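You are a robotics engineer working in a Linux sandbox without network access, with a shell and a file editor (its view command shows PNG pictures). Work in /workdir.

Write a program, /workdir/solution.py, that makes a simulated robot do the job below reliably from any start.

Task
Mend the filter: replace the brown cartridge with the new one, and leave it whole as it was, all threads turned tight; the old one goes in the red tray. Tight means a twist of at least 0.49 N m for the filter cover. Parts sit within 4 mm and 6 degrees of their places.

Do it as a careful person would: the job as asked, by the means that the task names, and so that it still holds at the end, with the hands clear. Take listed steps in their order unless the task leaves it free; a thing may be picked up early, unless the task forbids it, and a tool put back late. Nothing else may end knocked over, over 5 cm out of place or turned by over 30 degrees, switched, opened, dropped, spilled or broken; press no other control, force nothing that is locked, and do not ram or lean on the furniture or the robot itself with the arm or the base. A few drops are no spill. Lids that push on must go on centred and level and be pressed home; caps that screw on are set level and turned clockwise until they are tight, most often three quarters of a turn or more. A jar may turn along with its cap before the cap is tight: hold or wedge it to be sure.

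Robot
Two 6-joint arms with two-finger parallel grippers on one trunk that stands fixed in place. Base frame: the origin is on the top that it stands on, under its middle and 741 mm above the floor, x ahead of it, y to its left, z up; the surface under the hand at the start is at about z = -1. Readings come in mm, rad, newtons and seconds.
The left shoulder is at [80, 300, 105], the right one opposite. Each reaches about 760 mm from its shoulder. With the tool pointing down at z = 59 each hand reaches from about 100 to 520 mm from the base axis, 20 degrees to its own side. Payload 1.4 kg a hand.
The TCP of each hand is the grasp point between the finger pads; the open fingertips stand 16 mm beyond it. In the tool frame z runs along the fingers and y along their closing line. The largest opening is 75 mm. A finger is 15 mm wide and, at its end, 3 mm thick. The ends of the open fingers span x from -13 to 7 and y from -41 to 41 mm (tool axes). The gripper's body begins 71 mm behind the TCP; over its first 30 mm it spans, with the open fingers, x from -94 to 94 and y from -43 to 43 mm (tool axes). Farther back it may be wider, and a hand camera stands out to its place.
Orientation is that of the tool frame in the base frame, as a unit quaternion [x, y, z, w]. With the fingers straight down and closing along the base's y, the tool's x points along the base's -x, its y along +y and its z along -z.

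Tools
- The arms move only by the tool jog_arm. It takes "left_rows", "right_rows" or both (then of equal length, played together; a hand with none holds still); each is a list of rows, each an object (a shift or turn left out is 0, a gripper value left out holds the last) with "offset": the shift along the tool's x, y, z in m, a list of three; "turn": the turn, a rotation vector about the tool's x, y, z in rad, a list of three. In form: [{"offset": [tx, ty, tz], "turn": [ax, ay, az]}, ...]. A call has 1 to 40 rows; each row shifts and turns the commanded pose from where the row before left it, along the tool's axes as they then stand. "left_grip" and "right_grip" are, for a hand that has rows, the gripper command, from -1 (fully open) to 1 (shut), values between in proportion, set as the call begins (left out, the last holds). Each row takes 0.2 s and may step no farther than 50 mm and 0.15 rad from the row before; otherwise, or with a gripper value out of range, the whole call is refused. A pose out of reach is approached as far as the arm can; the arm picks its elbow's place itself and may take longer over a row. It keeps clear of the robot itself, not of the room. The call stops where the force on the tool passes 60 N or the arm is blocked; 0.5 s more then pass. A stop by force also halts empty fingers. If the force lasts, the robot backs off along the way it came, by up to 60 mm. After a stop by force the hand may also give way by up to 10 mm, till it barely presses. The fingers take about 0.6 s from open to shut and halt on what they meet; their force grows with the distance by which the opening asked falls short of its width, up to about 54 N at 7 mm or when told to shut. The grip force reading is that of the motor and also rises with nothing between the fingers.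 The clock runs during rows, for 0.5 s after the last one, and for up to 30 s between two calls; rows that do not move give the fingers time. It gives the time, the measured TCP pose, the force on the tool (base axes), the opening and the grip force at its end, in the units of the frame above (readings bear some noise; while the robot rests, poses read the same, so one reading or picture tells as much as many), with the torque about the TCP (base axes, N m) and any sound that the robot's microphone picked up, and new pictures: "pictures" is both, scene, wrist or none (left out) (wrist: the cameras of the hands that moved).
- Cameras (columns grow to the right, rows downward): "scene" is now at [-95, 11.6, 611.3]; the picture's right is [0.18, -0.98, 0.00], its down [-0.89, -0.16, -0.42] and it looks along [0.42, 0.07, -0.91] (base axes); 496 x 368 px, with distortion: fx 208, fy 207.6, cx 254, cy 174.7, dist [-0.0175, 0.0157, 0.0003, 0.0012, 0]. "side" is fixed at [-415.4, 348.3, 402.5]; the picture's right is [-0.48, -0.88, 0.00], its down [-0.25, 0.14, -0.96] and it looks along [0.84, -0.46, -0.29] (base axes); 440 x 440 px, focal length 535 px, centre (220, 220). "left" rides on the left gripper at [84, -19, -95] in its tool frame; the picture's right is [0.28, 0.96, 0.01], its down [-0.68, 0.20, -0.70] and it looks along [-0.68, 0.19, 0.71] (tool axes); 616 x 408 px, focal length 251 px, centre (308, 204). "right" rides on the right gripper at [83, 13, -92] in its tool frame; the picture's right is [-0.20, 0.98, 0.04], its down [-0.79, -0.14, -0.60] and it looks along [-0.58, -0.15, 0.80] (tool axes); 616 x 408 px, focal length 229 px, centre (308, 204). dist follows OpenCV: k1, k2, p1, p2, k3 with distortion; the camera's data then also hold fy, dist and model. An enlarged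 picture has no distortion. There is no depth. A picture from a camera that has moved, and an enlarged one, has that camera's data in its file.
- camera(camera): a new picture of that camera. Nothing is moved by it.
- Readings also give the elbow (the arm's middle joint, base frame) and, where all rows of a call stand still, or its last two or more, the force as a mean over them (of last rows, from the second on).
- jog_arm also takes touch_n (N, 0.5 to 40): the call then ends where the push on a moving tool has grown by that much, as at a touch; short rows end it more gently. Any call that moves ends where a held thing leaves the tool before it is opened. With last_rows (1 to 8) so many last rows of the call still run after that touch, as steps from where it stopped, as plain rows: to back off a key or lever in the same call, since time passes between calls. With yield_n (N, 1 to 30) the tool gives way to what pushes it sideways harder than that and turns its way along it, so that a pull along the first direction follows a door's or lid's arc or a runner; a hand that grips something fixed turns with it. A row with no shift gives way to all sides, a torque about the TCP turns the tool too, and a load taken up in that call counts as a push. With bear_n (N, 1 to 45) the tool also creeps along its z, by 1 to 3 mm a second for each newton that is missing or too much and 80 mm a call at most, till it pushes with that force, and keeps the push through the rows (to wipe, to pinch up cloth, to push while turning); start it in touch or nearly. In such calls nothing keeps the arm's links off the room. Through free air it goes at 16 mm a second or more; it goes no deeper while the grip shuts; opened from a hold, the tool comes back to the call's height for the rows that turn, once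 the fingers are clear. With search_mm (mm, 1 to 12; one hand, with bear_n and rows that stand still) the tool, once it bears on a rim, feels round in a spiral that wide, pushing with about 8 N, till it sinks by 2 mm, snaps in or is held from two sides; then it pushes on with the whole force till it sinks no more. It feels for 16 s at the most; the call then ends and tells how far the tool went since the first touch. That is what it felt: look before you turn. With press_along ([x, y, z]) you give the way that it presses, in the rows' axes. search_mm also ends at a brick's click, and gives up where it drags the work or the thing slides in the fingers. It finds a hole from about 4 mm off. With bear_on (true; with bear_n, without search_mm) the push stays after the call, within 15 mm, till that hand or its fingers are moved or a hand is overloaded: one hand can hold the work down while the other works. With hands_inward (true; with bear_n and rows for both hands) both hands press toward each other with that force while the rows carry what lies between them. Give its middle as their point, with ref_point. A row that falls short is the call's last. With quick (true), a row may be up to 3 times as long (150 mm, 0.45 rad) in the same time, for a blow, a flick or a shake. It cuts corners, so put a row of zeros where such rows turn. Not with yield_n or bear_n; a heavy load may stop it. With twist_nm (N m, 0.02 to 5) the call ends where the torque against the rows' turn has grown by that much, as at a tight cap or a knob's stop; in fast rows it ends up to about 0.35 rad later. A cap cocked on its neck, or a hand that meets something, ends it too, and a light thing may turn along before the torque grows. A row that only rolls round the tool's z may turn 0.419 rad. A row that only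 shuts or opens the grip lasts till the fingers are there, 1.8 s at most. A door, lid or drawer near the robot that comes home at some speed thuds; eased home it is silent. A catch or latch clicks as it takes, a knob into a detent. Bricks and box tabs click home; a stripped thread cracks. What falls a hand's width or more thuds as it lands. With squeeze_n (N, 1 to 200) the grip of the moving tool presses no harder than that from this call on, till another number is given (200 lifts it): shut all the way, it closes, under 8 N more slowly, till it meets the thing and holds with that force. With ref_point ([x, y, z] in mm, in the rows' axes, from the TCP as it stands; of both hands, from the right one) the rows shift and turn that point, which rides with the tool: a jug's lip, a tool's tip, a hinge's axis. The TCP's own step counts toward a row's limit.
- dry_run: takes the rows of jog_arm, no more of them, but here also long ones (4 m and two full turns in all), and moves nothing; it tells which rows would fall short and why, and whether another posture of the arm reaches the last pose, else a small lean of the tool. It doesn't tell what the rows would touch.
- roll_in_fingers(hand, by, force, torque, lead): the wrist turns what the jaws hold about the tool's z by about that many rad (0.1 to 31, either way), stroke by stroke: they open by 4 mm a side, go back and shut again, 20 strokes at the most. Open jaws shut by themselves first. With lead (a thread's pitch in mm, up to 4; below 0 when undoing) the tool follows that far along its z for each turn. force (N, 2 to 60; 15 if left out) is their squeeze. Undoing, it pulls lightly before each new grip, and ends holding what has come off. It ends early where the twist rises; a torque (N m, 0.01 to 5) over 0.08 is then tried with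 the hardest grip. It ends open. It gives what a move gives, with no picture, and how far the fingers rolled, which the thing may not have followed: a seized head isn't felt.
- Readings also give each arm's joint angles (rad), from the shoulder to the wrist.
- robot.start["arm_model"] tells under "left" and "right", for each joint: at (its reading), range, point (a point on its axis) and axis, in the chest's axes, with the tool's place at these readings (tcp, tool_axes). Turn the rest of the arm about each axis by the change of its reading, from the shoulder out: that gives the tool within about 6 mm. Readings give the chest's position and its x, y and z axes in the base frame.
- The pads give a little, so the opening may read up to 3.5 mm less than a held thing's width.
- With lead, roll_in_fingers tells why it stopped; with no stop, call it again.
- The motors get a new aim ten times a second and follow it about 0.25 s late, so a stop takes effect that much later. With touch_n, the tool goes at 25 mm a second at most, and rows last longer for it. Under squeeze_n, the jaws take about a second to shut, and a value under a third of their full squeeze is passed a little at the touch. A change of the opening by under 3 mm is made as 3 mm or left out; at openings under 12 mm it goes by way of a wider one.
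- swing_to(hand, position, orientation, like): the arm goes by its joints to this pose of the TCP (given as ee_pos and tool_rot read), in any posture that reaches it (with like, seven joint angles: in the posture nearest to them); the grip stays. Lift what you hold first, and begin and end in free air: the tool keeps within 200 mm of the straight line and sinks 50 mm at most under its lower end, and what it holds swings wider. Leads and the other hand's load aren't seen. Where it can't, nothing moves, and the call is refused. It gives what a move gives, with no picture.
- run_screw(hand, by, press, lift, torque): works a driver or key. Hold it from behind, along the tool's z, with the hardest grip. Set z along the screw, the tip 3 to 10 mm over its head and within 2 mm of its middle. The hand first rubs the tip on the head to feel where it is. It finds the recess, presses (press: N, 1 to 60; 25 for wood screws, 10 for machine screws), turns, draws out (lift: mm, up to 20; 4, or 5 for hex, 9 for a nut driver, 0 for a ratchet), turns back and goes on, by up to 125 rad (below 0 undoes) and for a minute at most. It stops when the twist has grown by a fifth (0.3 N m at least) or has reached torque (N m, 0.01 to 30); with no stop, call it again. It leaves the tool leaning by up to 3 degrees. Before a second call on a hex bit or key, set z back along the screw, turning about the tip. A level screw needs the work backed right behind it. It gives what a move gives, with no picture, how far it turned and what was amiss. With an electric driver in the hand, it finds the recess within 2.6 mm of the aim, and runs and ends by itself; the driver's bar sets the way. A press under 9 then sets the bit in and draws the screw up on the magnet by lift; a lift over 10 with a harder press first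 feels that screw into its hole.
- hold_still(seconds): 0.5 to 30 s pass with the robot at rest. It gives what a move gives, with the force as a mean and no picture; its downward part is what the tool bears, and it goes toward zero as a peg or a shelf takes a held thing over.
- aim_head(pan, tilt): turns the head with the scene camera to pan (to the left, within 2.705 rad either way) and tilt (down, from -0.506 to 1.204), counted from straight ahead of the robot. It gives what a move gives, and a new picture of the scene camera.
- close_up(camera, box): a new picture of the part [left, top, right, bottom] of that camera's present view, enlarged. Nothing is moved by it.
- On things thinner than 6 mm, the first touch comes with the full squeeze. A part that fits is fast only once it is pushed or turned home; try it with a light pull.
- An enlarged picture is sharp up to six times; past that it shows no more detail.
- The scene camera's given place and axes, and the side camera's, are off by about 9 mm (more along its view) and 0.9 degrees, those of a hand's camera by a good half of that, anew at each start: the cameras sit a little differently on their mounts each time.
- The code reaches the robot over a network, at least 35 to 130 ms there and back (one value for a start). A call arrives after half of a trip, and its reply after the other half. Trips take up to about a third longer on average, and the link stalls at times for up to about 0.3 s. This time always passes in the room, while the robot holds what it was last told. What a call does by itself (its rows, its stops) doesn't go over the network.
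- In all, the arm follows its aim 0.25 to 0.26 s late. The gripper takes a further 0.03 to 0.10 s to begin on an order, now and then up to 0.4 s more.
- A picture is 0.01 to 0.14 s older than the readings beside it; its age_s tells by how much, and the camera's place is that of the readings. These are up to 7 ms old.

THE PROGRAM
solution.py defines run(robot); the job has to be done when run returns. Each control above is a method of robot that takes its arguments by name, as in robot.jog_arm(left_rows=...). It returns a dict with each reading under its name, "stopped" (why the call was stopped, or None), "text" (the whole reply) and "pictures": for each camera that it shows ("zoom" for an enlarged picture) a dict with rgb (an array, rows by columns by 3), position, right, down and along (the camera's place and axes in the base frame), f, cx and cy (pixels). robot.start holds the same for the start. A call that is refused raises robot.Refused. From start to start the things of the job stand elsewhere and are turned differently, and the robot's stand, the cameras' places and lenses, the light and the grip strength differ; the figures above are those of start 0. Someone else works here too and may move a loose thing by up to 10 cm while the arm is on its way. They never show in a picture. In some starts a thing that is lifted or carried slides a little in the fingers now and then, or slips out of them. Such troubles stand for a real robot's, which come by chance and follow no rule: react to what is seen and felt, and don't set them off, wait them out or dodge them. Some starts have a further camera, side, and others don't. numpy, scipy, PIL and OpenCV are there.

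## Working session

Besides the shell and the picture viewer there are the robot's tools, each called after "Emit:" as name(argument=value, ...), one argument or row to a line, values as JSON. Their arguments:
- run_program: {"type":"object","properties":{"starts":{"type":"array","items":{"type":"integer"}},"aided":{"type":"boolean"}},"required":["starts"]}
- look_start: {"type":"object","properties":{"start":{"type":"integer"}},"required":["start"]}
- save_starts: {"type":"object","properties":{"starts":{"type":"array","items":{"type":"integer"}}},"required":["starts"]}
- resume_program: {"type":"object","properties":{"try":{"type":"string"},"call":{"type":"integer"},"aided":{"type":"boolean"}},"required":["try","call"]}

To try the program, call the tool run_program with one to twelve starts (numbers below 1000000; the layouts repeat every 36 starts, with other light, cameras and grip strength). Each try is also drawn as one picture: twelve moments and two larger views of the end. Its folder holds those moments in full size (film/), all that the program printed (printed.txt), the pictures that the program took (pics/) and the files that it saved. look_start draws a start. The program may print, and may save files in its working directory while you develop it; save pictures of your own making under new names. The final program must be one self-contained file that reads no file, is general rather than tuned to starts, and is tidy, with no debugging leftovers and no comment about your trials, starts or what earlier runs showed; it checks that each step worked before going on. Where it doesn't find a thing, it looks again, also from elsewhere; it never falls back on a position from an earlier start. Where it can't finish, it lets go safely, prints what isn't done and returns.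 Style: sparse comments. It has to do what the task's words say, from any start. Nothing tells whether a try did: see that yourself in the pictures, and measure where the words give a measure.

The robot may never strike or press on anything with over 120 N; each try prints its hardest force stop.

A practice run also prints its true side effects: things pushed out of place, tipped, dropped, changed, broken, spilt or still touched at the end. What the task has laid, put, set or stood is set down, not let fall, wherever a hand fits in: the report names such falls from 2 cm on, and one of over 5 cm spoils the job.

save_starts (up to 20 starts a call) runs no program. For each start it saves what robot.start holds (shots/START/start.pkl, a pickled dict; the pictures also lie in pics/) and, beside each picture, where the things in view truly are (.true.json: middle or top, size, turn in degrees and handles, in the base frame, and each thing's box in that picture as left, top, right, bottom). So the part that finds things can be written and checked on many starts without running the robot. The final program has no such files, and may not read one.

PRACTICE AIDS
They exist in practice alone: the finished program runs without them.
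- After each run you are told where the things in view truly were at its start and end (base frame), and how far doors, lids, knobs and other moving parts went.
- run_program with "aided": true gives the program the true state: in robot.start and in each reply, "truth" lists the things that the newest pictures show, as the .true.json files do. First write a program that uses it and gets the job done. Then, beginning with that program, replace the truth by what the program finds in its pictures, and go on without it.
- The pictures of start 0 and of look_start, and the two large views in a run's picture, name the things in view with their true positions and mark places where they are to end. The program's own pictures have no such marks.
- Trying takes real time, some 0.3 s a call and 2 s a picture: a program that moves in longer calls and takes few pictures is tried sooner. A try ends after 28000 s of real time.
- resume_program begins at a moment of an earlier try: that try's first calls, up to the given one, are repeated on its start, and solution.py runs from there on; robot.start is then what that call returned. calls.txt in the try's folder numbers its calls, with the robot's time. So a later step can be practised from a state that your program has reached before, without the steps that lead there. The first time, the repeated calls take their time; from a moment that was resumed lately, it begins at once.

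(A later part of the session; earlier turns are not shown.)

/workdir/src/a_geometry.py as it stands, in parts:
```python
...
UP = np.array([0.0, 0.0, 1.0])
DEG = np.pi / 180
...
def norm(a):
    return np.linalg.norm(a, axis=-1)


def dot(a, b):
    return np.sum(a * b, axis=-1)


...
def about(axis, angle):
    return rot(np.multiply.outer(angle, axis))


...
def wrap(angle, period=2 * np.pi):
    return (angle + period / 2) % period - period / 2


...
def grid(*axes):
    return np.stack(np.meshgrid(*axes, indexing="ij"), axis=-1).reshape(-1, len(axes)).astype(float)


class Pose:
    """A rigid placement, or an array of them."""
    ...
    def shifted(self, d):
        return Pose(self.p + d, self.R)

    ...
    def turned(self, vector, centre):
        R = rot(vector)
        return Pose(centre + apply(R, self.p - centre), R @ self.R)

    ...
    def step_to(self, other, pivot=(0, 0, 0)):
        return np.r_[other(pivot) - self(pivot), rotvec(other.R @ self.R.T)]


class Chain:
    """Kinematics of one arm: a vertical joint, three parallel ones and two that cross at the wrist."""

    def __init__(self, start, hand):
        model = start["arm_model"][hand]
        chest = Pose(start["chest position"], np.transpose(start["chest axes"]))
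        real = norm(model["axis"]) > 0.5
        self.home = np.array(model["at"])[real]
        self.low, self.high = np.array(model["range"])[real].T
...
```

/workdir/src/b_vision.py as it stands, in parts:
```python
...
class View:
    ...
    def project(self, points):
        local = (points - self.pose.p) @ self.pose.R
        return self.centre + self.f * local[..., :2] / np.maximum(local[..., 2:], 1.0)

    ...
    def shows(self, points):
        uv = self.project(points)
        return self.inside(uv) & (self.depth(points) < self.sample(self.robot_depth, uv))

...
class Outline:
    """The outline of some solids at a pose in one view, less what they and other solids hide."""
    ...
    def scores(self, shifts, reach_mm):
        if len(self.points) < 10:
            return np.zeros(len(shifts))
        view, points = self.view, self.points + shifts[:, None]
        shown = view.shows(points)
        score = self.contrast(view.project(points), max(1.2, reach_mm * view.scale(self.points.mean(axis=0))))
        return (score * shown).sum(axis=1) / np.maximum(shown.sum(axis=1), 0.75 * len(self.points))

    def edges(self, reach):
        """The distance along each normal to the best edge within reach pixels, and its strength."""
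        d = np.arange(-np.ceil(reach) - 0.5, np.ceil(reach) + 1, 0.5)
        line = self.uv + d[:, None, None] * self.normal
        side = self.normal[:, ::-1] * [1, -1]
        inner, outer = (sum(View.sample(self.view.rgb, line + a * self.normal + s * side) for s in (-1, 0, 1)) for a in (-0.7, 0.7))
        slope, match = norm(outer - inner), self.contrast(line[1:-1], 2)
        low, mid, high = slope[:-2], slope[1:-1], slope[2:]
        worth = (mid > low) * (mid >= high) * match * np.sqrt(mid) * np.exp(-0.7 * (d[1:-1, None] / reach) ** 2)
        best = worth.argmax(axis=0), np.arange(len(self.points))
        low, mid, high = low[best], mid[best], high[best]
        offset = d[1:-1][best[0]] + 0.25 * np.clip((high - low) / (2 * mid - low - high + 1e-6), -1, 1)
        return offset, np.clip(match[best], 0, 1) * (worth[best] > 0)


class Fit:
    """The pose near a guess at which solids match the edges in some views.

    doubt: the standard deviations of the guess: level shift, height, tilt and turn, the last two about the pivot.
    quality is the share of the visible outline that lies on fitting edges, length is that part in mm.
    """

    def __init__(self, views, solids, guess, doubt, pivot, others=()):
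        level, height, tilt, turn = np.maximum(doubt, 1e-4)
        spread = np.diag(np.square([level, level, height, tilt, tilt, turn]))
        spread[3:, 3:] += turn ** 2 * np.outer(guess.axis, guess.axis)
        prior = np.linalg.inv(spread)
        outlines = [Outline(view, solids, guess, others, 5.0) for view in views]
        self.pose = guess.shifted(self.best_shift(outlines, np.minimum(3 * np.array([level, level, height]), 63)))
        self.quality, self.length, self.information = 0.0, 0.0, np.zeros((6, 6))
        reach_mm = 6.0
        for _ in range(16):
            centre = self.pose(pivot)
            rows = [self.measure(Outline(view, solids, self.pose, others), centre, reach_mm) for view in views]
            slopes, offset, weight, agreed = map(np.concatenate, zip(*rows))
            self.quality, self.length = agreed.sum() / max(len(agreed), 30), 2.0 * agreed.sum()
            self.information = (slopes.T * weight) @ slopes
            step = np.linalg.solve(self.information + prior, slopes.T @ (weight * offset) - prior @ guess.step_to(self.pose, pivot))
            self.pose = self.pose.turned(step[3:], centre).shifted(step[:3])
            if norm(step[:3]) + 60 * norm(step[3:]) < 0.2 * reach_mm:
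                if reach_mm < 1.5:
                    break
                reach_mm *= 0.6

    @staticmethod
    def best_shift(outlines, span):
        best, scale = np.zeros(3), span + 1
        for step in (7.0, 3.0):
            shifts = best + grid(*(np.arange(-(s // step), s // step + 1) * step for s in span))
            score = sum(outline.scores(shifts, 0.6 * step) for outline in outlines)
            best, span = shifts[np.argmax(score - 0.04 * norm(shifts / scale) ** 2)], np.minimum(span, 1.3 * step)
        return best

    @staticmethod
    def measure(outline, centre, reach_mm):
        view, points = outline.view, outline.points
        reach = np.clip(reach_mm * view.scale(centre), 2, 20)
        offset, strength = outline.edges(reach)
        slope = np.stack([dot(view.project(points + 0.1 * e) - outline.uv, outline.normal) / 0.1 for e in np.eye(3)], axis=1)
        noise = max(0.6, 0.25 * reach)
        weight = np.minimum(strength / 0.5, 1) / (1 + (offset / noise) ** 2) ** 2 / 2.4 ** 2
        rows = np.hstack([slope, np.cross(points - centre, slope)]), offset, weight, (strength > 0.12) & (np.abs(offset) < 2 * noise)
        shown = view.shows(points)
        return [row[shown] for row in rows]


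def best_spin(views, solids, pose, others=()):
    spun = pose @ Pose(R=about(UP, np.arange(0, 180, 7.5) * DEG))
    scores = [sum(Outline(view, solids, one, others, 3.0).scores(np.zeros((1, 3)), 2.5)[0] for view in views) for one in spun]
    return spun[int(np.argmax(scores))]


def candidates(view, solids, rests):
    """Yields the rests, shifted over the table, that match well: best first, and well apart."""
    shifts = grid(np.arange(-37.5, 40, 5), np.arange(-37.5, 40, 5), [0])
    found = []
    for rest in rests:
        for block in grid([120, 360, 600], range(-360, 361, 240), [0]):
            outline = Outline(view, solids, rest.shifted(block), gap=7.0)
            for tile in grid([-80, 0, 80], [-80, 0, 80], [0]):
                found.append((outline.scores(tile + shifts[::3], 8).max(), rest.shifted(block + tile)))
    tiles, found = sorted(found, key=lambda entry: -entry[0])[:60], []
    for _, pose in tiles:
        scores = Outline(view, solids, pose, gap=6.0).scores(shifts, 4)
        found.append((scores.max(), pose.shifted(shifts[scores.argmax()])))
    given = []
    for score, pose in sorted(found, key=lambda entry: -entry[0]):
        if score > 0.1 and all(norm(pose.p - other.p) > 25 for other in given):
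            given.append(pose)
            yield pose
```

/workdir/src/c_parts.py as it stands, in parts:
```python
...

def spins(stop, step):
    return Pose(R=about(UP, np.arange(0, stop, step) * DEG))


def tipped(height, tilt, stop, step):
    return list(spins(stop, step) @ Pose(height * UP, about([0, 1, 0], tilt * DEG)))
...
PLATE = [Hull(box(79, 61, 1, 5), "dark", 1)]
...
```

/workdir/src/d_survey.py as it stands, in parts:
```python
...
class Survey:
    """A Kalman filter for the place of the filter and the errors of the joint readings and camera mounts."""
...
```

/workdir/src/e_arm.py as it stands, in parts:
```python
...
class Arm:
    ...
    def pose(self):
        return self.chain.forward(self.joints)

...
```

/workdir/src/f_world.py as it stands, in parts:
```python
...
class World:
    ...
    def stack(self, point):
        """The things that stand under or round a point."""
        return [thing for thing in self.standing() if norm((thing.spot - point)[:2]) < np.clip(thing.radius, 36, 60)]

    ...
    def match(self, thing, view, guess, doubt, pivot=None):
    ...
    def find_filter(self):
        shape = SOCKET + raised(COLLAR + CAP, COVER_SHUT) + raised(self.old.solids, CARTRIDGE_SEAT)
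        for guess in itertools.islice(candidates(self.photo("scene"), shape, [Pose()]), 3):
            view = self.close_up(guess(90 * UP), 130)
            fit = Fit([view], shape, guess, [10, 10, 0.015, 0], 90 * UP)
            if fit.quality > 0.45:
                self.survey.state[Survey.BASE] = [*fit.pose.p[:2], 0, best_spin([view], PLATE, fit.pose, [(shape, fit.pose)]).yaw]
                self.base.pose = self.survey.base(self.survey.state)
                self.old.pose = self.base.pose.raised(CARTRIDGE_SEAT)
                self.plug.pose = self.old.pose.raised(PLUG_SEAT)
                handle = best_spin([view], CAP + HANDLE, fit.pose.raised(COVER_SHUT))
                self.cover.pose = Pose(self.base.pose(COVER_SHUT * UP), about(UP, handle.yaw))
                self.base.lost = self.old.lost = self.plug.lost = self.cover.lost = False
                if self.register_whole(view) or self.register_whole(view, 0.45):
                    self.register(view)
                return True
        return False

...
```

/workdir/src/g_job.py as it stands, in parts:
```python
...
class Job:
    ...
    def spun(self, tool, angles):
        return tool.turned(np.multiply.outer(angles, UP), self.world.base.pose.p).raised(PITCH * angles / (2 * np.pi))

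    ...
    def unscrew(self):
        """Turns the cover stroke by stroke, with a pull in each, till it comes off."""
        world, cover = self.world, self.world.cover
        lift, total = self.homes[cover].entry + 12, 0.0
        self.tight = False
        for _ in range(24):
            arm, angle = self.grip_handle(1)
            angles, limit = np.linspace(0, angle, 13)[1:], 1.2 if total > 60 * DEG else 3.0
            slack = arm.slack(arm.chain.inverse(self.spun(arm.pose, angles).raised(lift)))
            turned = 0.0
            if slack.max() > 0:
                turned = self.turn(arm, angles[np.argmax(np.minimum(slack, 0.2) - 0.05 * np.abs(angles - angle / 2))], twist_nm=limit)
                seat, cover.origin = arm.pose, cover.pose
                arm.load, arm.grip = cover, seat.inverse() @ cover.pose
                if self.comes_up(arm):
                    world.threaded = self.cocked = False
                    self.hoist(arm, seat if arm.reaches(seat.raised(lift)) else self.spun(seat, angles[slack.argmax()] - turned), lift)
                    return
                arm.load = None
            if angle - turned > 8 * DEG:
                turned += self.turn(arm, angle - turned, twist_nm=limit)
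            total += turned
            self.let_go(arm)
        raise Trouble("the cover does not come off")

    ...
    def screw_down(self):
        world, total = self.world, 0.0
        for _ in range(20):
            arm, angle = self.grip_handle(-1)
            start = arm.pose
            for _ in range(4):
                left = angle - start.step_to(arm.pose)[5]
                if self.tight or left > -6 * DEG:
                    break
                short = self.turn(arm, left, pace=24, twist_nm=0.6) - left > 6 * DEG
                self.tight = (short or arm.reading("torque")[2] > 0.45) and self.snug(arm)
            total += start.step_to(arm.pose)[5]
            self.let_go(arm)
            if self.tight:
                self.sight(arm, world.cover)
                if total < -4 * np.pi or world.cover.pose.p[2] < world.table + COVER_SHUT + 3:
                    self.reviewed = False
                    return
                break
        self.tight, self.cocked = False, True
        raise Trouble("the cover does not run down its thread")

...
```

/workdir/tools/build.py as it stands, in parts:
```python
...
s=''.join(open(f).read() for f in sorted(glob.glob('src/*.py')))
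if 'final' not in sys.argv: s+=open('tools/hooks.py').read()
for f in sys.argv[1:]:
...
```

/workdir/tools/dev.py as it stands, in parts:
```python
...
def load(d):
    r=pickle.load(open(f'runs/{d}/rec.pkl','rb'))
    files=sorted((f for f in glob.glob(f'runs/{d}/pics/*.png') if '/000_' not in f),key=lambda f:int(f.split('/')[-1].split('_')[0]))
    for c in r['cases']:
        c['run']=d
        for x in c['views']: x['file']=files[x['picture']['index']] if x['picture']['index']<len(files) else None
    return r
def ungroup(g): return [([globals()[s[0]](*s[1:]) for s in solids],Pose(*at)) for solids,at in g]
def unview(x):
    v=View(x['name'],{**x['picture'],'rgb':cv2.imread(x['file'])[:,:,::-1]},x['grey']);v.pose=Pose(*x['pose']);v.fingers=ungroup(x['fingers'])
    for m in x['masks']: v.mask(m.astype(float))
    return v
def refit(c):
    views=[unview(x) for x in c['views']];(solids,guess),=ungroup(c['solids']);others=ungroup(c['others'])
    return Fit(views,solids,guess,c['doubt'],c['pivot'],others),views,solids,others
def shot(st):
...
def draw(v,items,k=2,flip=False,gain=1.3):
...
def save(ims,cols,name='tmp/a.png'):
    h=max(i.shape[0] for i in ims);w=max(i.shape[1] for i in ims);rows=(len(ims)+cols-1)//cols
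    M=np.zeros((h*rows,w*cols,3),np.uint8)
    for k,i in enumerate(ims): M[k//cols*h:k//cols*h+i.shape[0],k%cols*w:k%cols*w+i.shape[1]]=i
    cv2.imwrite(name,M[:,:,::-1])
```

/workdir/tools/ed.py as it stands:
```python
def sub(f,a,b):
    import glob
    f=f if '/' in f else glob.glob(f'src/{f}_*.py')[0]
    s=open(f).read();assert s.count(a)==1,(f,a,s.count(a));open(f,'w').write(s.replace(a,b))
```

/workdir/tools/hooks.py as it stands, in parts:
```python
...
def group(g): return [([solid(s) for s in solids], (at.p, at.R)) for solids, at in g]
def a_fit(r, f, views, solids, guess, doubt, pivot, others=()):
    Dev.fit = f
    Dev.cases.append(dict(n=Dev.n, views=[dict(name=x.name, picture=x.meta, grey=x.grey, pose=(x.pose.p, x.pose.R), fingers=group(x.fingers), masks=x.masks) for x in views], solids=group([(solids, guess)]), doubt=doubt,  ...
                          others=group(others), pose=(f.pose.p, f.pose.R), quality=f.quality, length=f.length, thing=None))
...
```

View /workdir/tmp/a.png

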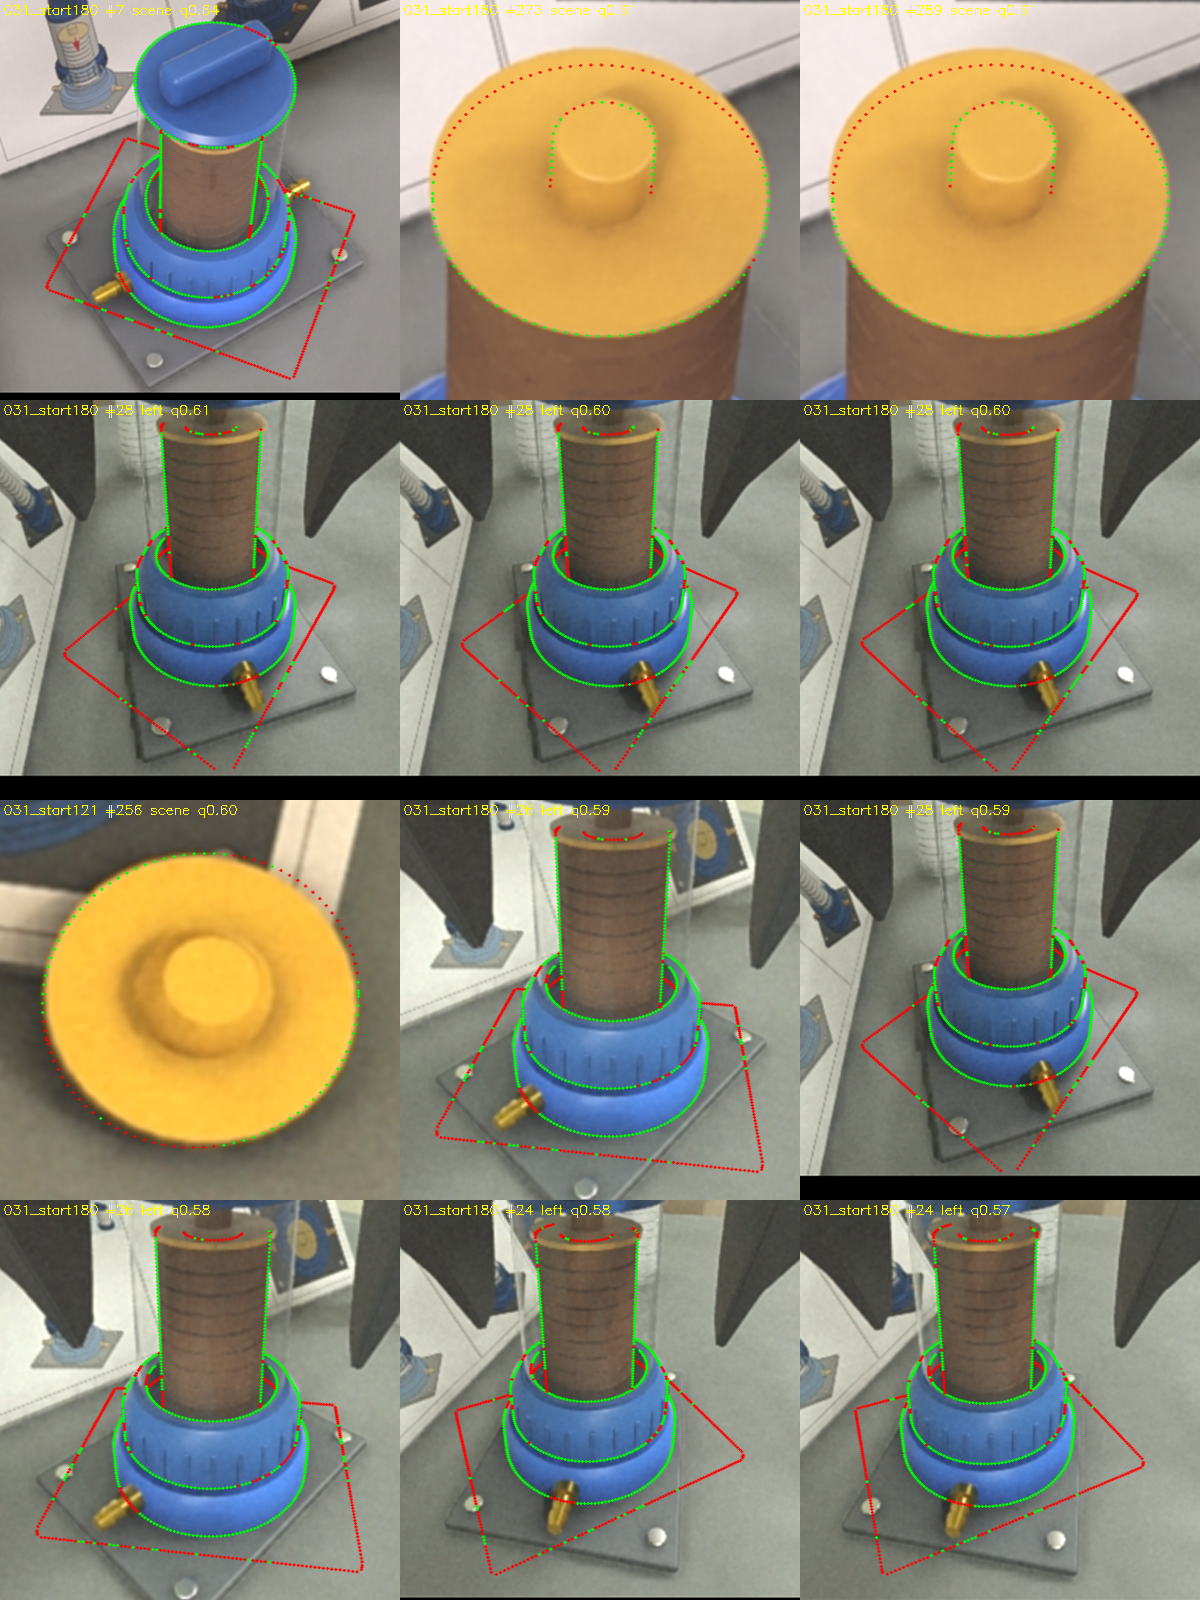

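```bash
cd /workdir && cat > tmp/y2.py <<'E'
exec(open('tools/dev.py').read())
res=[]
for d in sorted(glob.glob('runs/0[123]*_start*')):
    if int(d[5:8])<17: continue
    try: r=load(d[5:])
    except Exception as e: continue
    if min(r['snaps'])>0 or not r['cases']: continue
    c=next(c for c in r['cases'] if c['quality']>0.45)
    f,views,shape,_=refit(c)
    yaw=r['snaps'][max(r['snaps'])]['survey']['state'][1][3]
    out=[]
    for step,sh,reach in ((7.5,np.zeros((1,3)),2.5),(2.5,np.zeros((1,3)),2.5),(2.5,grid([-2,0,2],[-2,0,2],[-3,0,3]),2.5),(2.5,grid([-2,0,2],[-2,0,2],[0]),3.5)):
        A=np.arange(0,180,step)*DEG;spun=f.pose@Pose(R=about(UP,A))
        s=np.array([Outline(views[0],PLATE,one,[(shape,f.pose)],3.0).scores(sh,reach).max() for one in spun])
        e=np.abs(wrap(spun.yaw-yaw,np.pi))/DEG
        out.append((s[e<6].max(),s[e>15].max()))
    res.append(out);print(d[5:],' | '.join(f'{a:.2f} {b:.2f}' for a,b in out)) if out[0][0]<2*out[0][1] else None
res=np.array(res);print(len(res),np.percentile(res[...,0]/res[...,1],[0,2,5,50],axis=0))
E
time python3 tmp/y2.py | cut -c1-200
```

```text
017_start0 0.06 0.09 | 0.08 0.11 | 0.12 0.13 | 0.14 0.15
017_start37 -0.02 0.05 | 0.01 0.08 | 0.03 0.11 | 0.05 0.11
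017_start39 -0.01 0.12 | 0.00 0.12 | 0.01 0.13 | 0.01 0.11
017_start42 -0.04 -0.01 | -0.04 -0.00 | 0.03 0.05 | -0.03 0.03
017_start45 0.04 0.07 | 0.04 0.07 | 0.06 0.09 | 0.07 0.09
017_start47 -0.04 0.12 | -0.03 0.12 | -0.01 0.15 | -0.03 0.15
017_start48 -0.01 0.01 | -0.01 0.01 | 0.01 0.02 | 0.01 0.02
017_start49 -0.00 0.01 | 0.01 0.01 | 0.04 0.04 | 0.04 0.04
017_start51 -0.03 0.04 | -0.03 0.04 | 0.05 0.07 | -0.02 0.06
017_start53 -0.01 0.07 | 0.04 0.07 | 0.10 0.09 | 0.08 0.12
017_start55 0.03 0.03 | 0.03 0.04 | 0.10 0.07 | 0.05 0.06
023_start47 0.10 0.06 | 0.11 0.07 | 0.14 0.09 | 0.13 0.11
023_start73 -0.01 0.07 | -0.01 0.07 | 0.04 0.10 | 0.02 0.10
023_start74 0.01 0.02 | 0.01 0.02 | 0.01 0.08 | 0.01 0.06
023_start76 -0.04 0.04 | 0.06 0.04 | 0.13 0.06 | 0.11 0.06
023_start77 -0.01 0.02 | -0.01 0.02 | 0.01 0.06 | 0.01 0.06
023_start79 0.01 0.02 | 0.01 0.02 | 0.02 0.03 | 0.02 0.03
023_start80 0.03 0.03 | 0.03 0.04 | 0.03 0.06 | 0.04 0.06
023_start82 0.00 0.02 | 0.00 0.02 | 0.03 0.03 | 0.02 0.04
023_start83 0.02 0.11 | 0.06 0.13 | 0.16 0.16 | 0.13 0.17
023_start88 -0.02 0.01 | 0.01 0.02 | 0.02 0.03 | 0.02 0.03
023_start89 0.04 0.07 | 0.04 0.08 | 0.08 0.12 | 0.07 0.13
023_start90 -0.02 0.04 | 0.03 0.04 | 0.06 0.06 | 0.07 0.07
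024_start108 0.06 0.07 | 0.06 0.07 | 0.12 0.10 | 0.12 0.11
024_start110 0.02 0.03 | 0.02 0.12 | 0.02 0.19 | 0.03 0.22
024_start111 -0.01 0.06 | -0.01 0.06 | 0.11 0.12 | 0.09 0.09
024_start112 -0.01 0.02 | -0.00 0.03 | 0.00 0.05 | -0.00 0.05
024_start113 -0.02 0.01 | -0.00 0.01 | 0.01 0.04 | 0.00 0.03
024_start114 -0.02 0.06 | -0.02 0.15 | 0.04 0.15 | -0.01 0.15
024_start117 0.01 0.05 | 0.03 0.07 | 0.05 0.09 | 0.05 0.10
024_start120 -0.02 0.03 | -0.02 0.03 | 0.03 0.04 | 0.00 0.03
024_start121 0.03 0.05 | 0.04 0.05 | 0.05 0.08 | 0.05 0.06
024_start123 0.01 0.04 | 0.01 0.08 | 0.04 0.10 | 0.04 0.10
024_start127 -0.01 0.03 | 0.02 0.03 | 0.03 0.05 | 0.02 0.06
024_start83 0.02 0.11 | 0.06 0.13 | 0.16 0.16 | 0.13 0.17Traceback (most recent call last):
  File "/workdir/tmp/y2.py", line 7, in <module>
    if min(r['snaps'])>0 or not r['cases']: continue
       ~~~^^^^^^^^^^^^
ValueError: min() iterable argument is empty

real	0m16.109s
user	0m15.676s
sys	0m0.332s
```

```bash
cd /workdir && sed -i "s/if min(r\['snaps'\])>0 or not r\['cases'\]/if not r['cases'] or min(r['snaps'])>0/; s/if c\['quality'\]>0.45)/if c['quality']>0.45 and c['views'][0]['name']=='scene')/" tmp/y2.py && time python3 tmp/y2.py 2>&1 | cut -c1-200 | tail -30
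```

```text
017_start37 0.20 0.14 | 0.20 0.14 | 0.36 0.15 | 0.37 0.19
017_start42 0.42 0.23 | 0.59 0.23 | 0.62 0.23 | 0.66 0.29
017_start47 0.09 0.44 | 0.11 0.44 | 0.15 0.58 | 0.14 0.59
017_start51 0.21 0.13 | 0.21 0.14 | 0.35 0.19 | 0.38 0.23
017_start53 0.17 0.14 | 0.17 0.14 | 0.34 0.15 | 0.32 0.18
023_start73 0.11 0.07 | 0.12 0.10 | 0.13 0.26 | 0.15 0.22
023_start80 0.18 0.12 | 0.22 0.12 | 0.37 0.16 | 0.37 0.18
023_start90 0.49 0.25 | 0.52 0.25 | 0.64 0.25 | 0.66 0.31
024_start110 0.28 0.14 | 0.39 0.14 | 0.48 0.18 | 0.50 0.21
024_start112 0.29 0.15 | 0.32 0.15 | 0.42 0.19 | 0.44 0.20
024_start113 0.13 0.12 | 0.13 0.12 | 0.16 0.26 | 0.19 0.24
024_start114 0.15 0.11 | 0.15 0.11 | 0.25 0.14 | 0.26 0.16
024_start117 0.21 0.15 | 0.29 0.15 | 0.40 0.17 | 0.41 0.20
024_start121 0.10 0.10 | 0.12 0.10 | 0.19 0.13 | 0.21 0.14
030_start121 -0.01 0.10 | -0.01 0.12 | 0.04 0.20 | 0.01 0.21
030_start146 0.17 0.11 | 0.19 0.12 | 0.34 0.16 | 0.33 0.18
030_start148 0.17 0.12 | 0.21 0.12 | 0.36 0.15 | 0.35 0.18
030_start150 0.35 0.20 | 0.46 0.20 | 0.52 0.21 | 0.55 0.26
031_start121 0.09 0.10 | 0.12 0.10 | 0.20 0.13 | 0.21 0.14
031_start156 0.14 0.11 | 0.19 0.12 | 0.34 0.17 | 0.35 0.18
031_start159 0.11 0.11 | 0.11 0.14 | 0.20 0.18 | 0.21 0.22
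031_start160 0.20 0.13 | 0.20 0.14 | 0.28 0.18 | 0.29 0.20
031_start161 0.14 0.11 | 0.14 0.12 | 0.15 0.32 | 0.17 0.29
031_start162 0.13 0.14 | 0.19 0.16 | 0.38 0.16 | 0.37 0.21
031_start180 0.09 0.08 | 0.09 0.11 | 0.09 0.19 | 0.11 0.16
57 [[-0.13 -0.09  0.22  0.06]
 [ 0.29  0.31  0.29  0.28]
 [ 0.96  0.81  0.47  0.68]
 [ 2.16  2.35  2.61  2.19]]
real	0m52.094s
user	0m50.849s
sys	0m0.737s
```

```bash
cd /workdir && cat > tmp/y3.py <<'E'
exec(open('tools/dev.py').read())
ims=[]
for d in '017_start47 023_start73 024_start113 031_start121 031_start159 031_start161'.split():
    r=load(d);c=next(c for c in r['cases'] if c['quality']>0.45 and c['views'][0]['name']=='scene')
    f,views,shape,_=refit(c);yaw=r['snaps'][max(r['snaps'])]['survey']['state'][1][3]
    P=f.pose@Pose(R=about(UP,yaw-f.pose.yaw));print(d,f.quality,f.pose.p,f.pose.tilt/DEG,r['snaps'][max(r['snaps'])]['survey']['state'][1][28:31])
    ims.append(draw(views[0],[(PLATE+shape,P)],1,gain=1.2))
save(ims,3)
E
python3 tmp/y3.py
```

```text
017_start47 0.8423566878980892 [ 387.1  -168.73   -2.32] 0.4424373346411155 [0. 0. 0.]
023_start73 0.8553259141494436 [339.72 118.46   7.17] 0.3448945268418124 [11.99  6.49  4.41]
024_start113 0.8517915309446255 [290.97 -49.9  -13.88] 0.5713525680714112 [-2.09 -3.04 -7.6 ]
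031_start121 0.7181964573268921 [324.39 -58.53 -18.55] 0.2208199378768263 [-5.73 -3.99 -9.61]
031_start159 0.8792270531400966 [334.34 -79.76   2.96] 0.7506528702398637 [-6.56 11.79 -3.02]
031_start161 0.8810289389067524 [357.48  90.93 -24.32] 0.7672211281833893 [  6.47 -12.75  -2.63]
```

View /workdir/tmp/a.png

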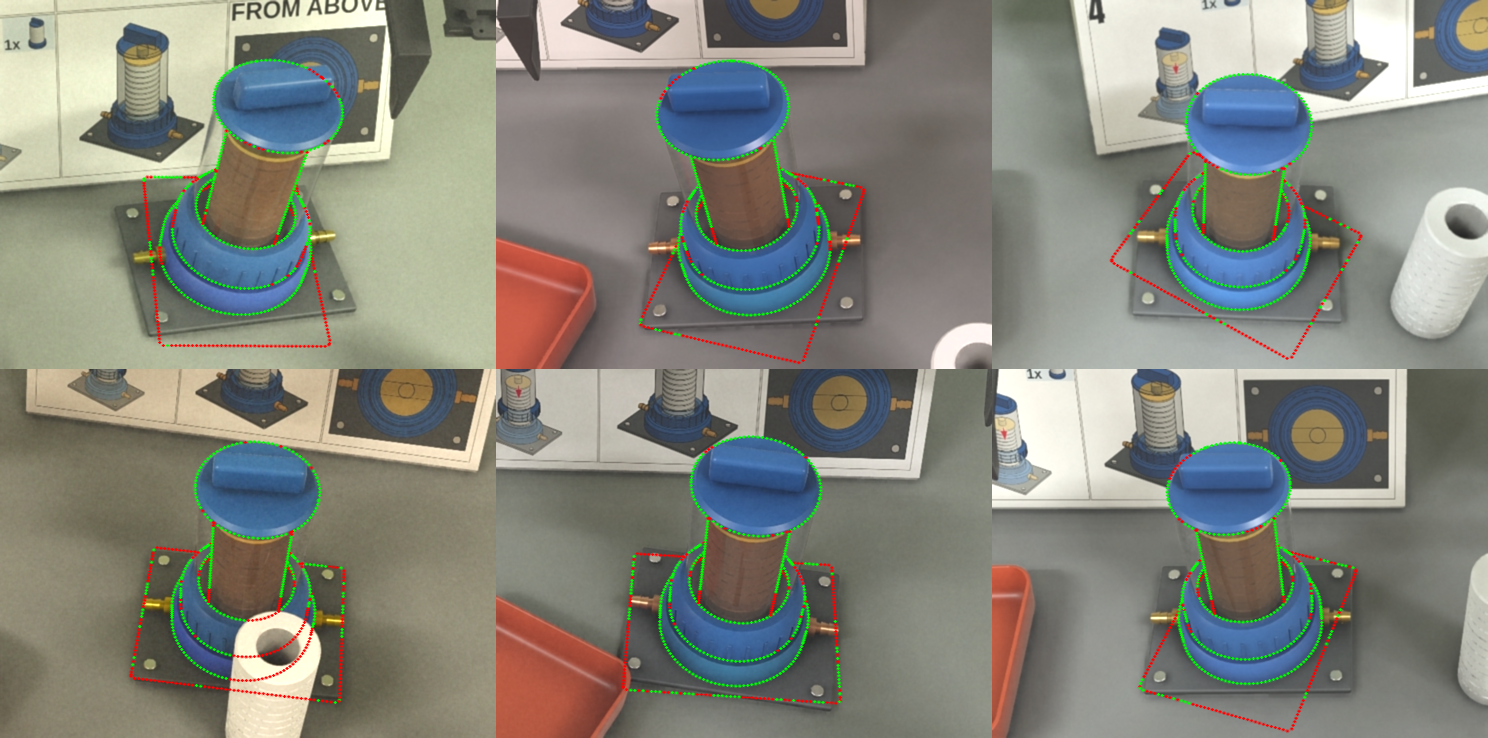

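```bash
cd /workdir && cat > tmp/y4.py <<'E'
exec(open('tools/dev.py').read())
for d in sorted(glob.glob('runs/0[23]*_start*')):
    if int(d[5:8]) not in (23,24,30,31): continue
    r=load(d[5:])
    if not r['cases'] or min(r['snaps'])>0: continue
    y=np.array([(n,s['survey']['state'][1][3]/DEG) for n,s in r['snaps'].items() if s['survey']['state'][1][0]])
    C=[c for c in r['cases'] if c['thing']=='filter' and c['length']>100]
    if len(y): print(d[5:],np.round(y[[0,10,30,60,-1],1] if len(y)>60 else y[0]),'base fits',len(C),'ok',sum(c['ok'] for c in C),'median q %.2f'%np.median([c['quality'] for c in C]))
E
python3 tmp/y4.py | cut -c1-150
```

```text
023_start47 [99. 99. 99. 99. 99.] base fits 26 ok 25 median q 0.89
023_start73 [165. 165. 165. 166. 166.] base fits 18 ok 2 median q 0.48
023_start74 [95. 95. 94. 94. 94.] base fits 22 ok 22 median q 0.90
023_start76 [81. 81. 82. 82. 82.] base fits 24 ok 19 median q 0.84
023_start77 [87. 87. 89. 88. 88.] base fits 10 ok 10 median q 0.89
023_start79 [84. 84. 83. 83. 83.] base fits 17 ok 16 median q 0.90
023_start80 [90. 90. 91. 91. 91.] base fits 19 ok 19 median q 0.88
023_start82 [81. 81. 81. 81. 82.] base fits 20 ok 19 median q 0.86
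023_start83 [98. 98. 99. 99. 98.] base fits 34 ok 31 median q 0.90
023_start88 [76. 76. 76. 76. 76.] base fits 17 ok 15 median q 0.87
023_start89 [89. 89. 88. 88. 88.] base fits 23 ok 22 median q 0.89
023_start90 [85. 85. 84. 84. 84.] base fits 22 ok 21 median q 0.87
024_start108 [122. 122. 121. 121. 121.] base fits 11 ok 11 median q 0.88
024_start110 [94. 94. 94. 94. 94.] base fits 19 ok 19 median q 0.91
024_start111 [80. 80. 80. 80. 79.] base fits 18 ok 17 median q 0.82
024_start112 [82. 82. 82. 82. 82.] base fits 18 ok 18 median q 0.87
024_start113 [59. 59. 59. 59. 59.] base fits 11 ok 0 median q 0.44
024_start114 [82. 82. 80. 80. 80.] base fits 20 ok 18 median q 0.84
024_start117 [93. 93. 95. 95. 95.] base fits 19 ok 19 median q 0.84
024_start120 [79. 79. 80. 80. 80.] base fits 8 ok 8 median q 0.91
024_start121 [90. 90. 90. 90. 81.] base fits 16 ok 16 median q 0.79
024_start123 [80. 80. 78. 78. 79.] base fits 12 ok 12 median q 0.84
024_start127 [56. 56. 56. 56. 56.] base fits 15 ok 14 median q 0.91
024_start83 [98. 98. 99. 99. 99.] base fits 18 ok 16 median q 0.90
030_start144 [121. 121. 121. 121. 121.] base fits 13 ok 11 median q 0.90
030_start145 [92. 92. 91. 91. 91.] base fits 20 ok 20 median q 0.89
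030_start146 [94. 94. 94. 94. 94.] base fits 20 ok 19 median q 0.85
030_start147 [82. 82. 80. 80. 80.] base fits 16 ok 16 median q 0.90
030_start148 [82. 82. 82. 82. 82.] base fits 17 ok 15 median q 0.82
030_start149 [88. 88. 89. 88. 88.] base fits 14 ok 13 median q 0.88
030_start150 [79. 79. 80. 80. 80.] base fits 26 ok 26 median q 0.88
030_start151 [84. 84. 83. 83. 83.] base fits 16 ok 14 median q 0.90
030_start152 [91. 91. 90. 91. 91.] base fits 19 ok 19 median q 0.90
030_start153 [95. 95. 95. 94. 95.] base fits 19 ok 19 median q 0.90
030_start154 [81. 81. 82. 82. 82.] base fits 29 ok 29 median q 0.86
031_start121 [89. 89. 82. 82. 82.] base fits 11 ok 10 median q 0.70
031_start155 [98. 98. 98. 99. 99.] base fits 17 ok 14 median q 0.90
031_start156 [80. 80. 80. 80. 80.] base fits 23 ok 23 median q 0.83
031_start157 [85. 85. 82. 82. 82.] base fits 21 ok 21 median q 0.83
031_start159 [89. 89. 86. 86. 86.] base fits 24 ok 14 median q 0.61
031_start160 [77. 77. 76. 76. 76.] base fits 19 ok 16 median q 0.82
031_start161 [163. 163. 162. 162. 162.] base fits 15 ok 5 median q 0.53
031_start162 [86. 86. 85. 84. 84.] base fits 19 ok 16 median q 0.85
031_start163 [54. 54. 56. 56. 56.] base fits 19 ok 18 median q 0.88
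031_start180 [67. 67. 67. 68. 68.] base fits 16 ok 2 median q 0.51
```

```bash
cd /workdir && cat > tmp/y2.py <<'E'
exec(open('tools/dev.py').read())
res=[]
for d in sorted(glob.glob('runs/0[123]*_start*')):
    if int(d[5:8])<17: continue
    try: r=load(d[5:])
    except Exception as e: continue
    if not r['cases'] or min(r['snaps'])>0: continue
    c=next(c for c in r['cases'] if c['quality']>0.45 and c['views'][0]['name']=='scene')
    f,views,shape,_=refit(c);t=time.time()
    F=[Fit(views,PLATE,one,[2,3,0.01,0.1],np.zeros(3),[(shape,f.pose)]) for one in f.pose@spins(180,7.5)]
    b=max(F,key=lambda x:x.quality);o=max(x.quality for x in F if abs(wrap(x.pose.yaw-b.pose.yaw,np.pi))>10*DEG)
    yaw=r['snaps'][max(r['snaps'])]['survey']['state'][1][3]
    print(d[5:].replace('_start',':'),f'{b.pose.yaw/DEG:.0f}/{yaw/DEG:.0f} {b.quality:.2f} {o:.2f}',end=' | ')
print(time.time()-t)
E
time python3 tmp/y2.py
```

```text
017:0 122/121 0.98 0.23 | 017:37 92/90 0.77 0.30 | 017:39 81/80 0.78 0.26 | 017:42 79/80 0.94 0.24 | 017:45 94/94 0.96 0.28 | 017:47 99/0 0.98 0.25 | 017:48 79/80 0.94 0.26 | 017:49 84/82 0.82 0.28 | 017:51 81/78 0.77 0.23 | 017:53 91/89 0.66 0.23 | 017:55 55/55 0.87 0.22 | 023:47 99/99 0.98 0.25 | 023:73 95/166 0.44 0.22 | 023:74 95/94 0.95 0.30 | 023:76 81/82 0.86 0.25 | 023:77 87/88 0.84 0.26 | 023:79 84/83 0.94 0.25 | 023:80 90/91 0.81 0.25 | 023:82 81/82 0.82 0.27 | 023:83 98/98 0.97 0.26 | 023:88 76/76 0.79 0.25 | 023:89 90/88 0.88 0.29 | 023:90 85/84 0.86 0.28 | 024:108 122/121 0.98 0.23 | 024:110 94/94 0.95 0.23 | 024:111 80/79 0.85 0.25 | 024:112 82/82 0.83 0.26 | 024:113 87/59 0.58 0.22 | 024:114 81/80 0.52 0.26 | 024:117 93/95 0.85 0.24 | 024:120 79/80 0.94 0.24 | 024:121 84/81 0.54 0.24 | 024:123 80/79 0.84 0.24 | 024:127 56/56 0.97 0.23 | 024:83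 98/99 0.97 0.25 | 030:121 83/0 0.34 0.23 | 030:144 121/121 0.98 0.22 | 030:145 92/91 0.93 0.24 | 030:146 95/94 0.55 0.23 | 030:147 82/80 0.91 0.24 | 030:148 82/82 0.67 0.27 | 030:149 88/88 0.82 0.27 | 030:150 79/80 0.87 0.26 | 030:151 84/83 0.87 0.29 | 030:152 91/91 0.93 0.24 | 030:153 94/95 0.92 0.28 | 030:154 81/82 0.90 0.29 | 031:121 83/82 0.35 0.22 | 031:155 98/99 0.98 0.25 | 031:156 80/80 0.67 0.20 | 031:157 85/82 0.81 0.26 | 031:159 80/86 0.65 0.26 | 031:160 77/76 0.66 0.22 | 031:161 90/162 0.64 0.21 | 031:162 86/84 0.74 0.25 | 031:163 54/56 0.91 0.25 | 031:180 126/68 0.37 0.22 | 0.949718713760376
real	1m7.341s
user	1m6.466s
sys	0m0.720s
```

```bash
cd /workdir && cp -r src old/v3_before_handover && python3 - <<'E'
exec(open('tools/ed.py').read())
sub('f',"""                self.survey.state[Survey.BASE] = [*fit.pose.p[:2], 0, best_spin([view], PLATE, fit.pose, [(shape, fit.pose)]).yaw]
""","""                plates = (Fit([view], PLATE, spun, [2, 3, 0.01, 0.1], np.zeros(3), [(shape, fit.pose)]) for spun in fit.pose @ spins(180, 7.5))
                self.survey.state[Survey.BASE] = [*fit.pose.p[:2], 0, max(plates, key=lambda plate: plate.quality).pose.yaw]
""")
E
grep -n "Fit(\|best_spin(" src/*.py | cut -c1-170
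cat > tmp/v6.py <<'E'
# compare variants of Fit on recorded cases
exec(open('tools/dev.py').read())
import collections,inspect
src=open('src/b_vision.py').read();src=src[src.index('class Fit'):src.index('def best_spin')]
def variant(*pairs):
    s=src
    for a,b in pairs: assert a in s,a;s=s.replace(a,b)
    g=dict(globals());exec(s,g);return g['Fit']
V={'now':variant(),'slow':variant(('0.2 * reach_mm','0.07 * reach_mm'),('range(16)','range(24)')),
   'wide':variant(('noise = max(0.6, 0.25 * reach)','noise = max(0.6, (0.5 if reach_mm > 5 else 0.25) * reach)')),
   'both':variant(('0.2 * reach_mm','0.1 * reach_mm'),('range(16)','range(20)'),('noise = max(0.6, 0.25 * reach)','noise = max(0.6, (0.5 if reach_mm > 5 else 0.25) * reach)'))}
C=[c for d in sorted(glob.glob('runs/03[01]_*')) for c in load(d[5:])['cases'] if c['thing'] not in (None,'filter','leaflet') and c['length']>60]
rng=np.random.default_rng(0)
mid=[c for c in C if 0.3<c['quality']<0.72];hi=[c for c in C if c['quality']>=0.72]
print(len(mid),len(hi))
for name,S in (('mid',[mid[i] for i in rng.permutation(len(mid))[:160]]),('hi',[hi[i] for i in rng.permutation(len(hi))[:100]])):
    Q=[]
    for c in S:
        views=[unview(x) for x in c['views']];(solids,guess),=ungroup(c['solids']);others=ungroup(c['others'])
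        Q.append([F(views,solids,guess,c['doubt'],c['pivot'],others).quality for F in V.values()])
        if np.ptp(Q[-1])>0.12: print(c['run'],c['n'],c['thing'],c['views'][0]['name'],np.array(Q[-1]))
    Q=np.array(Q);print(name,list(V),Q.mean(0),((Q-Q[:,:1])>0.08).sum(0),((Q-Q[:,:1])<-0.08).sum(0))
E
time python3 tmp/v6.py | cut -c1-160
```

```text
src/b_vision.py:290:def best_spin(views, solids, pose, others=()):
src/f_world.py:67:        fit, least = Fit([view], thing.solids, guess, *rest), 0.6
src/f_world.py:69:            spun = Fit([view], thing.solids, best_spin([view], thing.solids, fit.pose), *rest)
src/f_world.py:110:            fit = Fit([view], solids, guess, doubt, pivot, others)
src/f_world.py:118:        fit = Fit([view], finger_solids(arm.width), arm.pose, [5, 5, 0.008, 0.006], np.zeros(3), [(PALM, arm.pose)])
src/f_world.py:127:            fit = Fit([view], shape, guess, [10, 10, 0.015, 0], 90 * UP)
src/f_world.py:129:                plates = (Fit([view], PLATE, spun, [2, 3, 0.01, 0.1], np.zeros(3), [(shape, fit.pose)]) for spun in fit.pose @ spins(180, 7.5))
src/f_world.py:134:                handle = best_spin([view], CAP + HANDLE, fit.pose.raised(COVER_SHUT))
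43 1790
030_start147 307 new cartridge right [0.69 0.78 0.66 0.79]
031_start155 210 cover left [0.53 0.63 0.51 0.49]
030_start147 381 cover left [0.69 0.82 0.6  0.99]
031_start155 191 cover left [0.42 0.42 0.55 0.54]
031_start121 257 guide plug scene [0.48 0.54 0.43 0.74]
031_start163 256 guide plug scene [0.58 0.51 0.42 0.43]
031_start155 210 cover left [0.37 0.61 0.68 0.6 ]
031_start121 252 guide plug scene [0.36 0.17 0.35 0.29]
031_start159 32 cover right [0.65 0.67 0.89 0.89]
031_start155 191 cover left [0.64 0.49 0.65 0.49]
031_start155 70 cover left [0.64 0.65 0.79 0.79]
030_start150 376 cover left [0.59 0.86 0.59 0.84]
031_start155 98 cover left [0.66 0.64 0.63 0.8 ]
031_start163 257 guide plug scene [0.36 0.46 0.31 0.51]
031_start155 126 cover left [0.61 0.62 0.78 0.72]
mid ['now', 'slow', 'wide', 'both'] [0.56 0.56 0.57 0.59] [ 0  7  5 12] [0 3 3 3]
030_start145 26 cover left [0.9  0.9  0.45 0.5 ]
030_start151 113 cover right [0.86 0.86 0.85 1.  ]
030_start147 299 new cartridge right [0.83 0.83 0.7  0.7 ]
031_start160 182 cover left [0.81 1.   0.8  0.91]
hi ['now', 'slow', 'wide', 'both'] [0.92 0.92 0.91 0.91] [0 1 0 3] [0 0 2 2]
real	0m58.490s
user	0m58.310s
sys	0m0.154s
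```

```bash
cd /workdir && python3 - <<'E'
import re
s=open('src/b_vision.py').read()
a,b=s.index('class Fit:'),s.index('def candidates')
s=s[:a]+'''class Fit:
    """The pose near a guess at which solids match the edges in a view.

    doubt: the standard deviations of the guess: level shift, height, tilt and turn, the last two about the pivot.
    quality is the share of the visible outline that lies on fitting edges, length is that part in mm.
    """

    def __init__(self, view, solids, guess, doubt, pivot, others=()):
        level, height, tilt, turn = np.maximum(doubt, 1e-4)
        spread = np.diag(np.square([level, level, height, tilt, tilt, turn]))
        spread[3:, 3:] += turn ** 2 * np.outer(guess.axis, guess.axis)
        prior = np.linalg.inv(spread)
        span = np.minimum(3 * np.array([level, level, height]), 63)
        start = guess.shifted(Outline(view, solids, guess, others, 5.0).best_shift(span))

        def refined(leniency):
            pose, reach_mm = start, 6.0
            for _ in range(24):
                centre = pose(pivot)
                slopes, offset, weight, agreed = Outline(view, solids, pose, others).measure(centre, reach_mm, leniency)
                information = (slopes.T * weight) @ slopes
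                step = np.linalg.solve(information + prior, slopes.T @ (weight * offset) - prior @ guess.step_to(pose, pivot))
                pose = pose.turned(step[3:], centre).shifted(step[:3])
                if norm(step[:3]) + 60 * norm(step[3:]) < 0.08 * reach_mm:
                    if reach_mm < 1.5:
                        break
                    reach_mm, leniency = 0.6 * reach_mm, 0.25
            return agreed.sum() / max(len(agreed), 30), 2.0 * agreed.sum(), pose, information

        best = refined(0.25)
        if 0.35 < best[0] < 0.8:
            best = max(best, refined(0.5), key=lambda result: result[0])
        self.quality, self.length, self.pose, self.information = best


def best_spin(view, solids, pose):
    spun = pose @ spins(180, 7.5)
    return max(spun, key=lambda one: Outline(view, solids, one, gap=3.0).scores(np.zeros((1, 3)), 2.5)[0])


'''+s[b:]
s=s.replace('''    def edges(self, reach):''','''    def best_shift(self, span):
        best, scale = np.zeros(3), span + 1
        for step in (7.0, 3.0):
            shifts = best + grid(*(np.arange(-(s // step), s // step + 1) * step for s in span))
            score = self.scores(shifts, 0.6 * step) - 0.04 * norm(shifts / scale) ** 2
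            best, span = shifts[score.argmax()], np.minimum(span, 1.3 * step)
        return best

    def edges(self, reach):''')
s=s.replace('''        return offset, np.clip(match[best], 0, 1) * (worth[best] > 0)
''','''        return offset, np.clip(match[best], 0, 1) * (worth[best] > 0)

    def measure(self, centre, reach_mm, leniency):
        """For each point in sight: how it moves with the pose, the way to its edge, its weight, and whether it is on the edge."""
        view, points = self.view, self.points
        reach = np.clip(reach_mm * view.scale(centre), 2, 20)
        offset, strength = self.edges(reach)
        slope = np.stack([dot(view.project(points + 0.1 * e) - self.uv, self.normal) / 0.1 for e in np.eye(3)], axis=1)
        noise = max(0.6, leniency * reach)
        weight = np.minimum(strength / 0.5, 1) / (1 + (offset / noise) ** 2) ** 2 / 2.4 ** 2
        rows = np.hstack([slope, np.cross(points - centre, slope)]), offset, weight, (strength > 0.12) & (np.abs(offset) < 2 * noise)
        shown = view.shows(points)
        return [row[shown] for row in rows]
''')
open('src/b_vision.py','w').write(s)
s=open('src/f_world.py').read().replace('([view],','(view,');open('src/f_world.py','w').write(s)
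exec(open('tools/ed.py').read())
sub('c','''def spins(stop, step):
    return Pose(R=about(UP, np.arange(0, stop, step) * DEG))


''','')
sub('a','''class Chain:''','''def spins(stop, step):
    return Pose(R=about(UP, np.arange(0, stop, step) * DEG))


class Chain:''')
s=open('tools/hooks.py').read().replace('def a_fit(r, f, views,','def a_fit(r, f, view,').replace('for x in views], solids','for x in [view]], solids');open('tools/hooks.py','w').write(s)
s=open('tools/dev.py').read().replace('return Fit(views,','return Fit(views[0],');open('tools/dev.py','w').write(s)
E
time python3 tools/cases.py '03[01]_*' "thing and 0.3<q<0.75" 0 400 | cut -c1-200
```

```text
('cover', 'scene', False) 1 old [0.72 0.72 0.72] new [0.71 0.71 0.71 0.71] shift [0.05 0.05]
('cover', 'scene', True) 1 old [0.73 0.73 0.73] new [0.73 0.73 0.73 0.73] shift [0.02 0.02]
('cover', 'wrist', False) 10 old [0.56 0.58 0.65] new [0.53 0.56 0.76 0.89] shift [0.96 2.71]
('cover', 'wrist', True) 13 old [0.37 0.4  0.62] new [0.4  0.47 0.61 0.98] shift [0.54 3.74]
('filter', 'scene', False) 11 old [0.39 0.39 0.51] new [0.38 0.39 0.69 0.75] shift [0.02 0.41]
('filter', 'wrist', False) 140 old [0.32 0.4  0.61] new [0.   0.4  0.63 0.77] shift [ 0.05 11.93]
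('guide plug', 'scene', False) 9 old [0.36 0.36 0.53] new [0.17 0.36 0.52 0.61] shift [0.4  5.42]
('guide plug', 'wrist', False) 1 old [0.41 0.41 0.41] new [0.38 0.38 0.38 0.38] shift [0.15 0.15]
('new cartridge', 'scene', False) 1 old [0.67 0.67 0.67] new [0.61 0.61 0.61 0.61] shift [0.54 0.54]
('new cartridge', 'wrist', False) 2 old [0.7  0.7  0.72] new [0.72 0.72 0.73 0.74] shift [0.02 0.03]
('new cartridge', 'wrist', True) 12 old [0.36 0.45 0.51] new [0.38 0.46 0.55 0.79] shift [0.23 0.75]
('red tray', 'scene', False) 3 old [0.69 0.7  0.74] new [0.67 0.69 0.74 0.87] shift [0.13 0.19]
real	1m0.345s
user	0m59.097s
sys	0m1.200s
```

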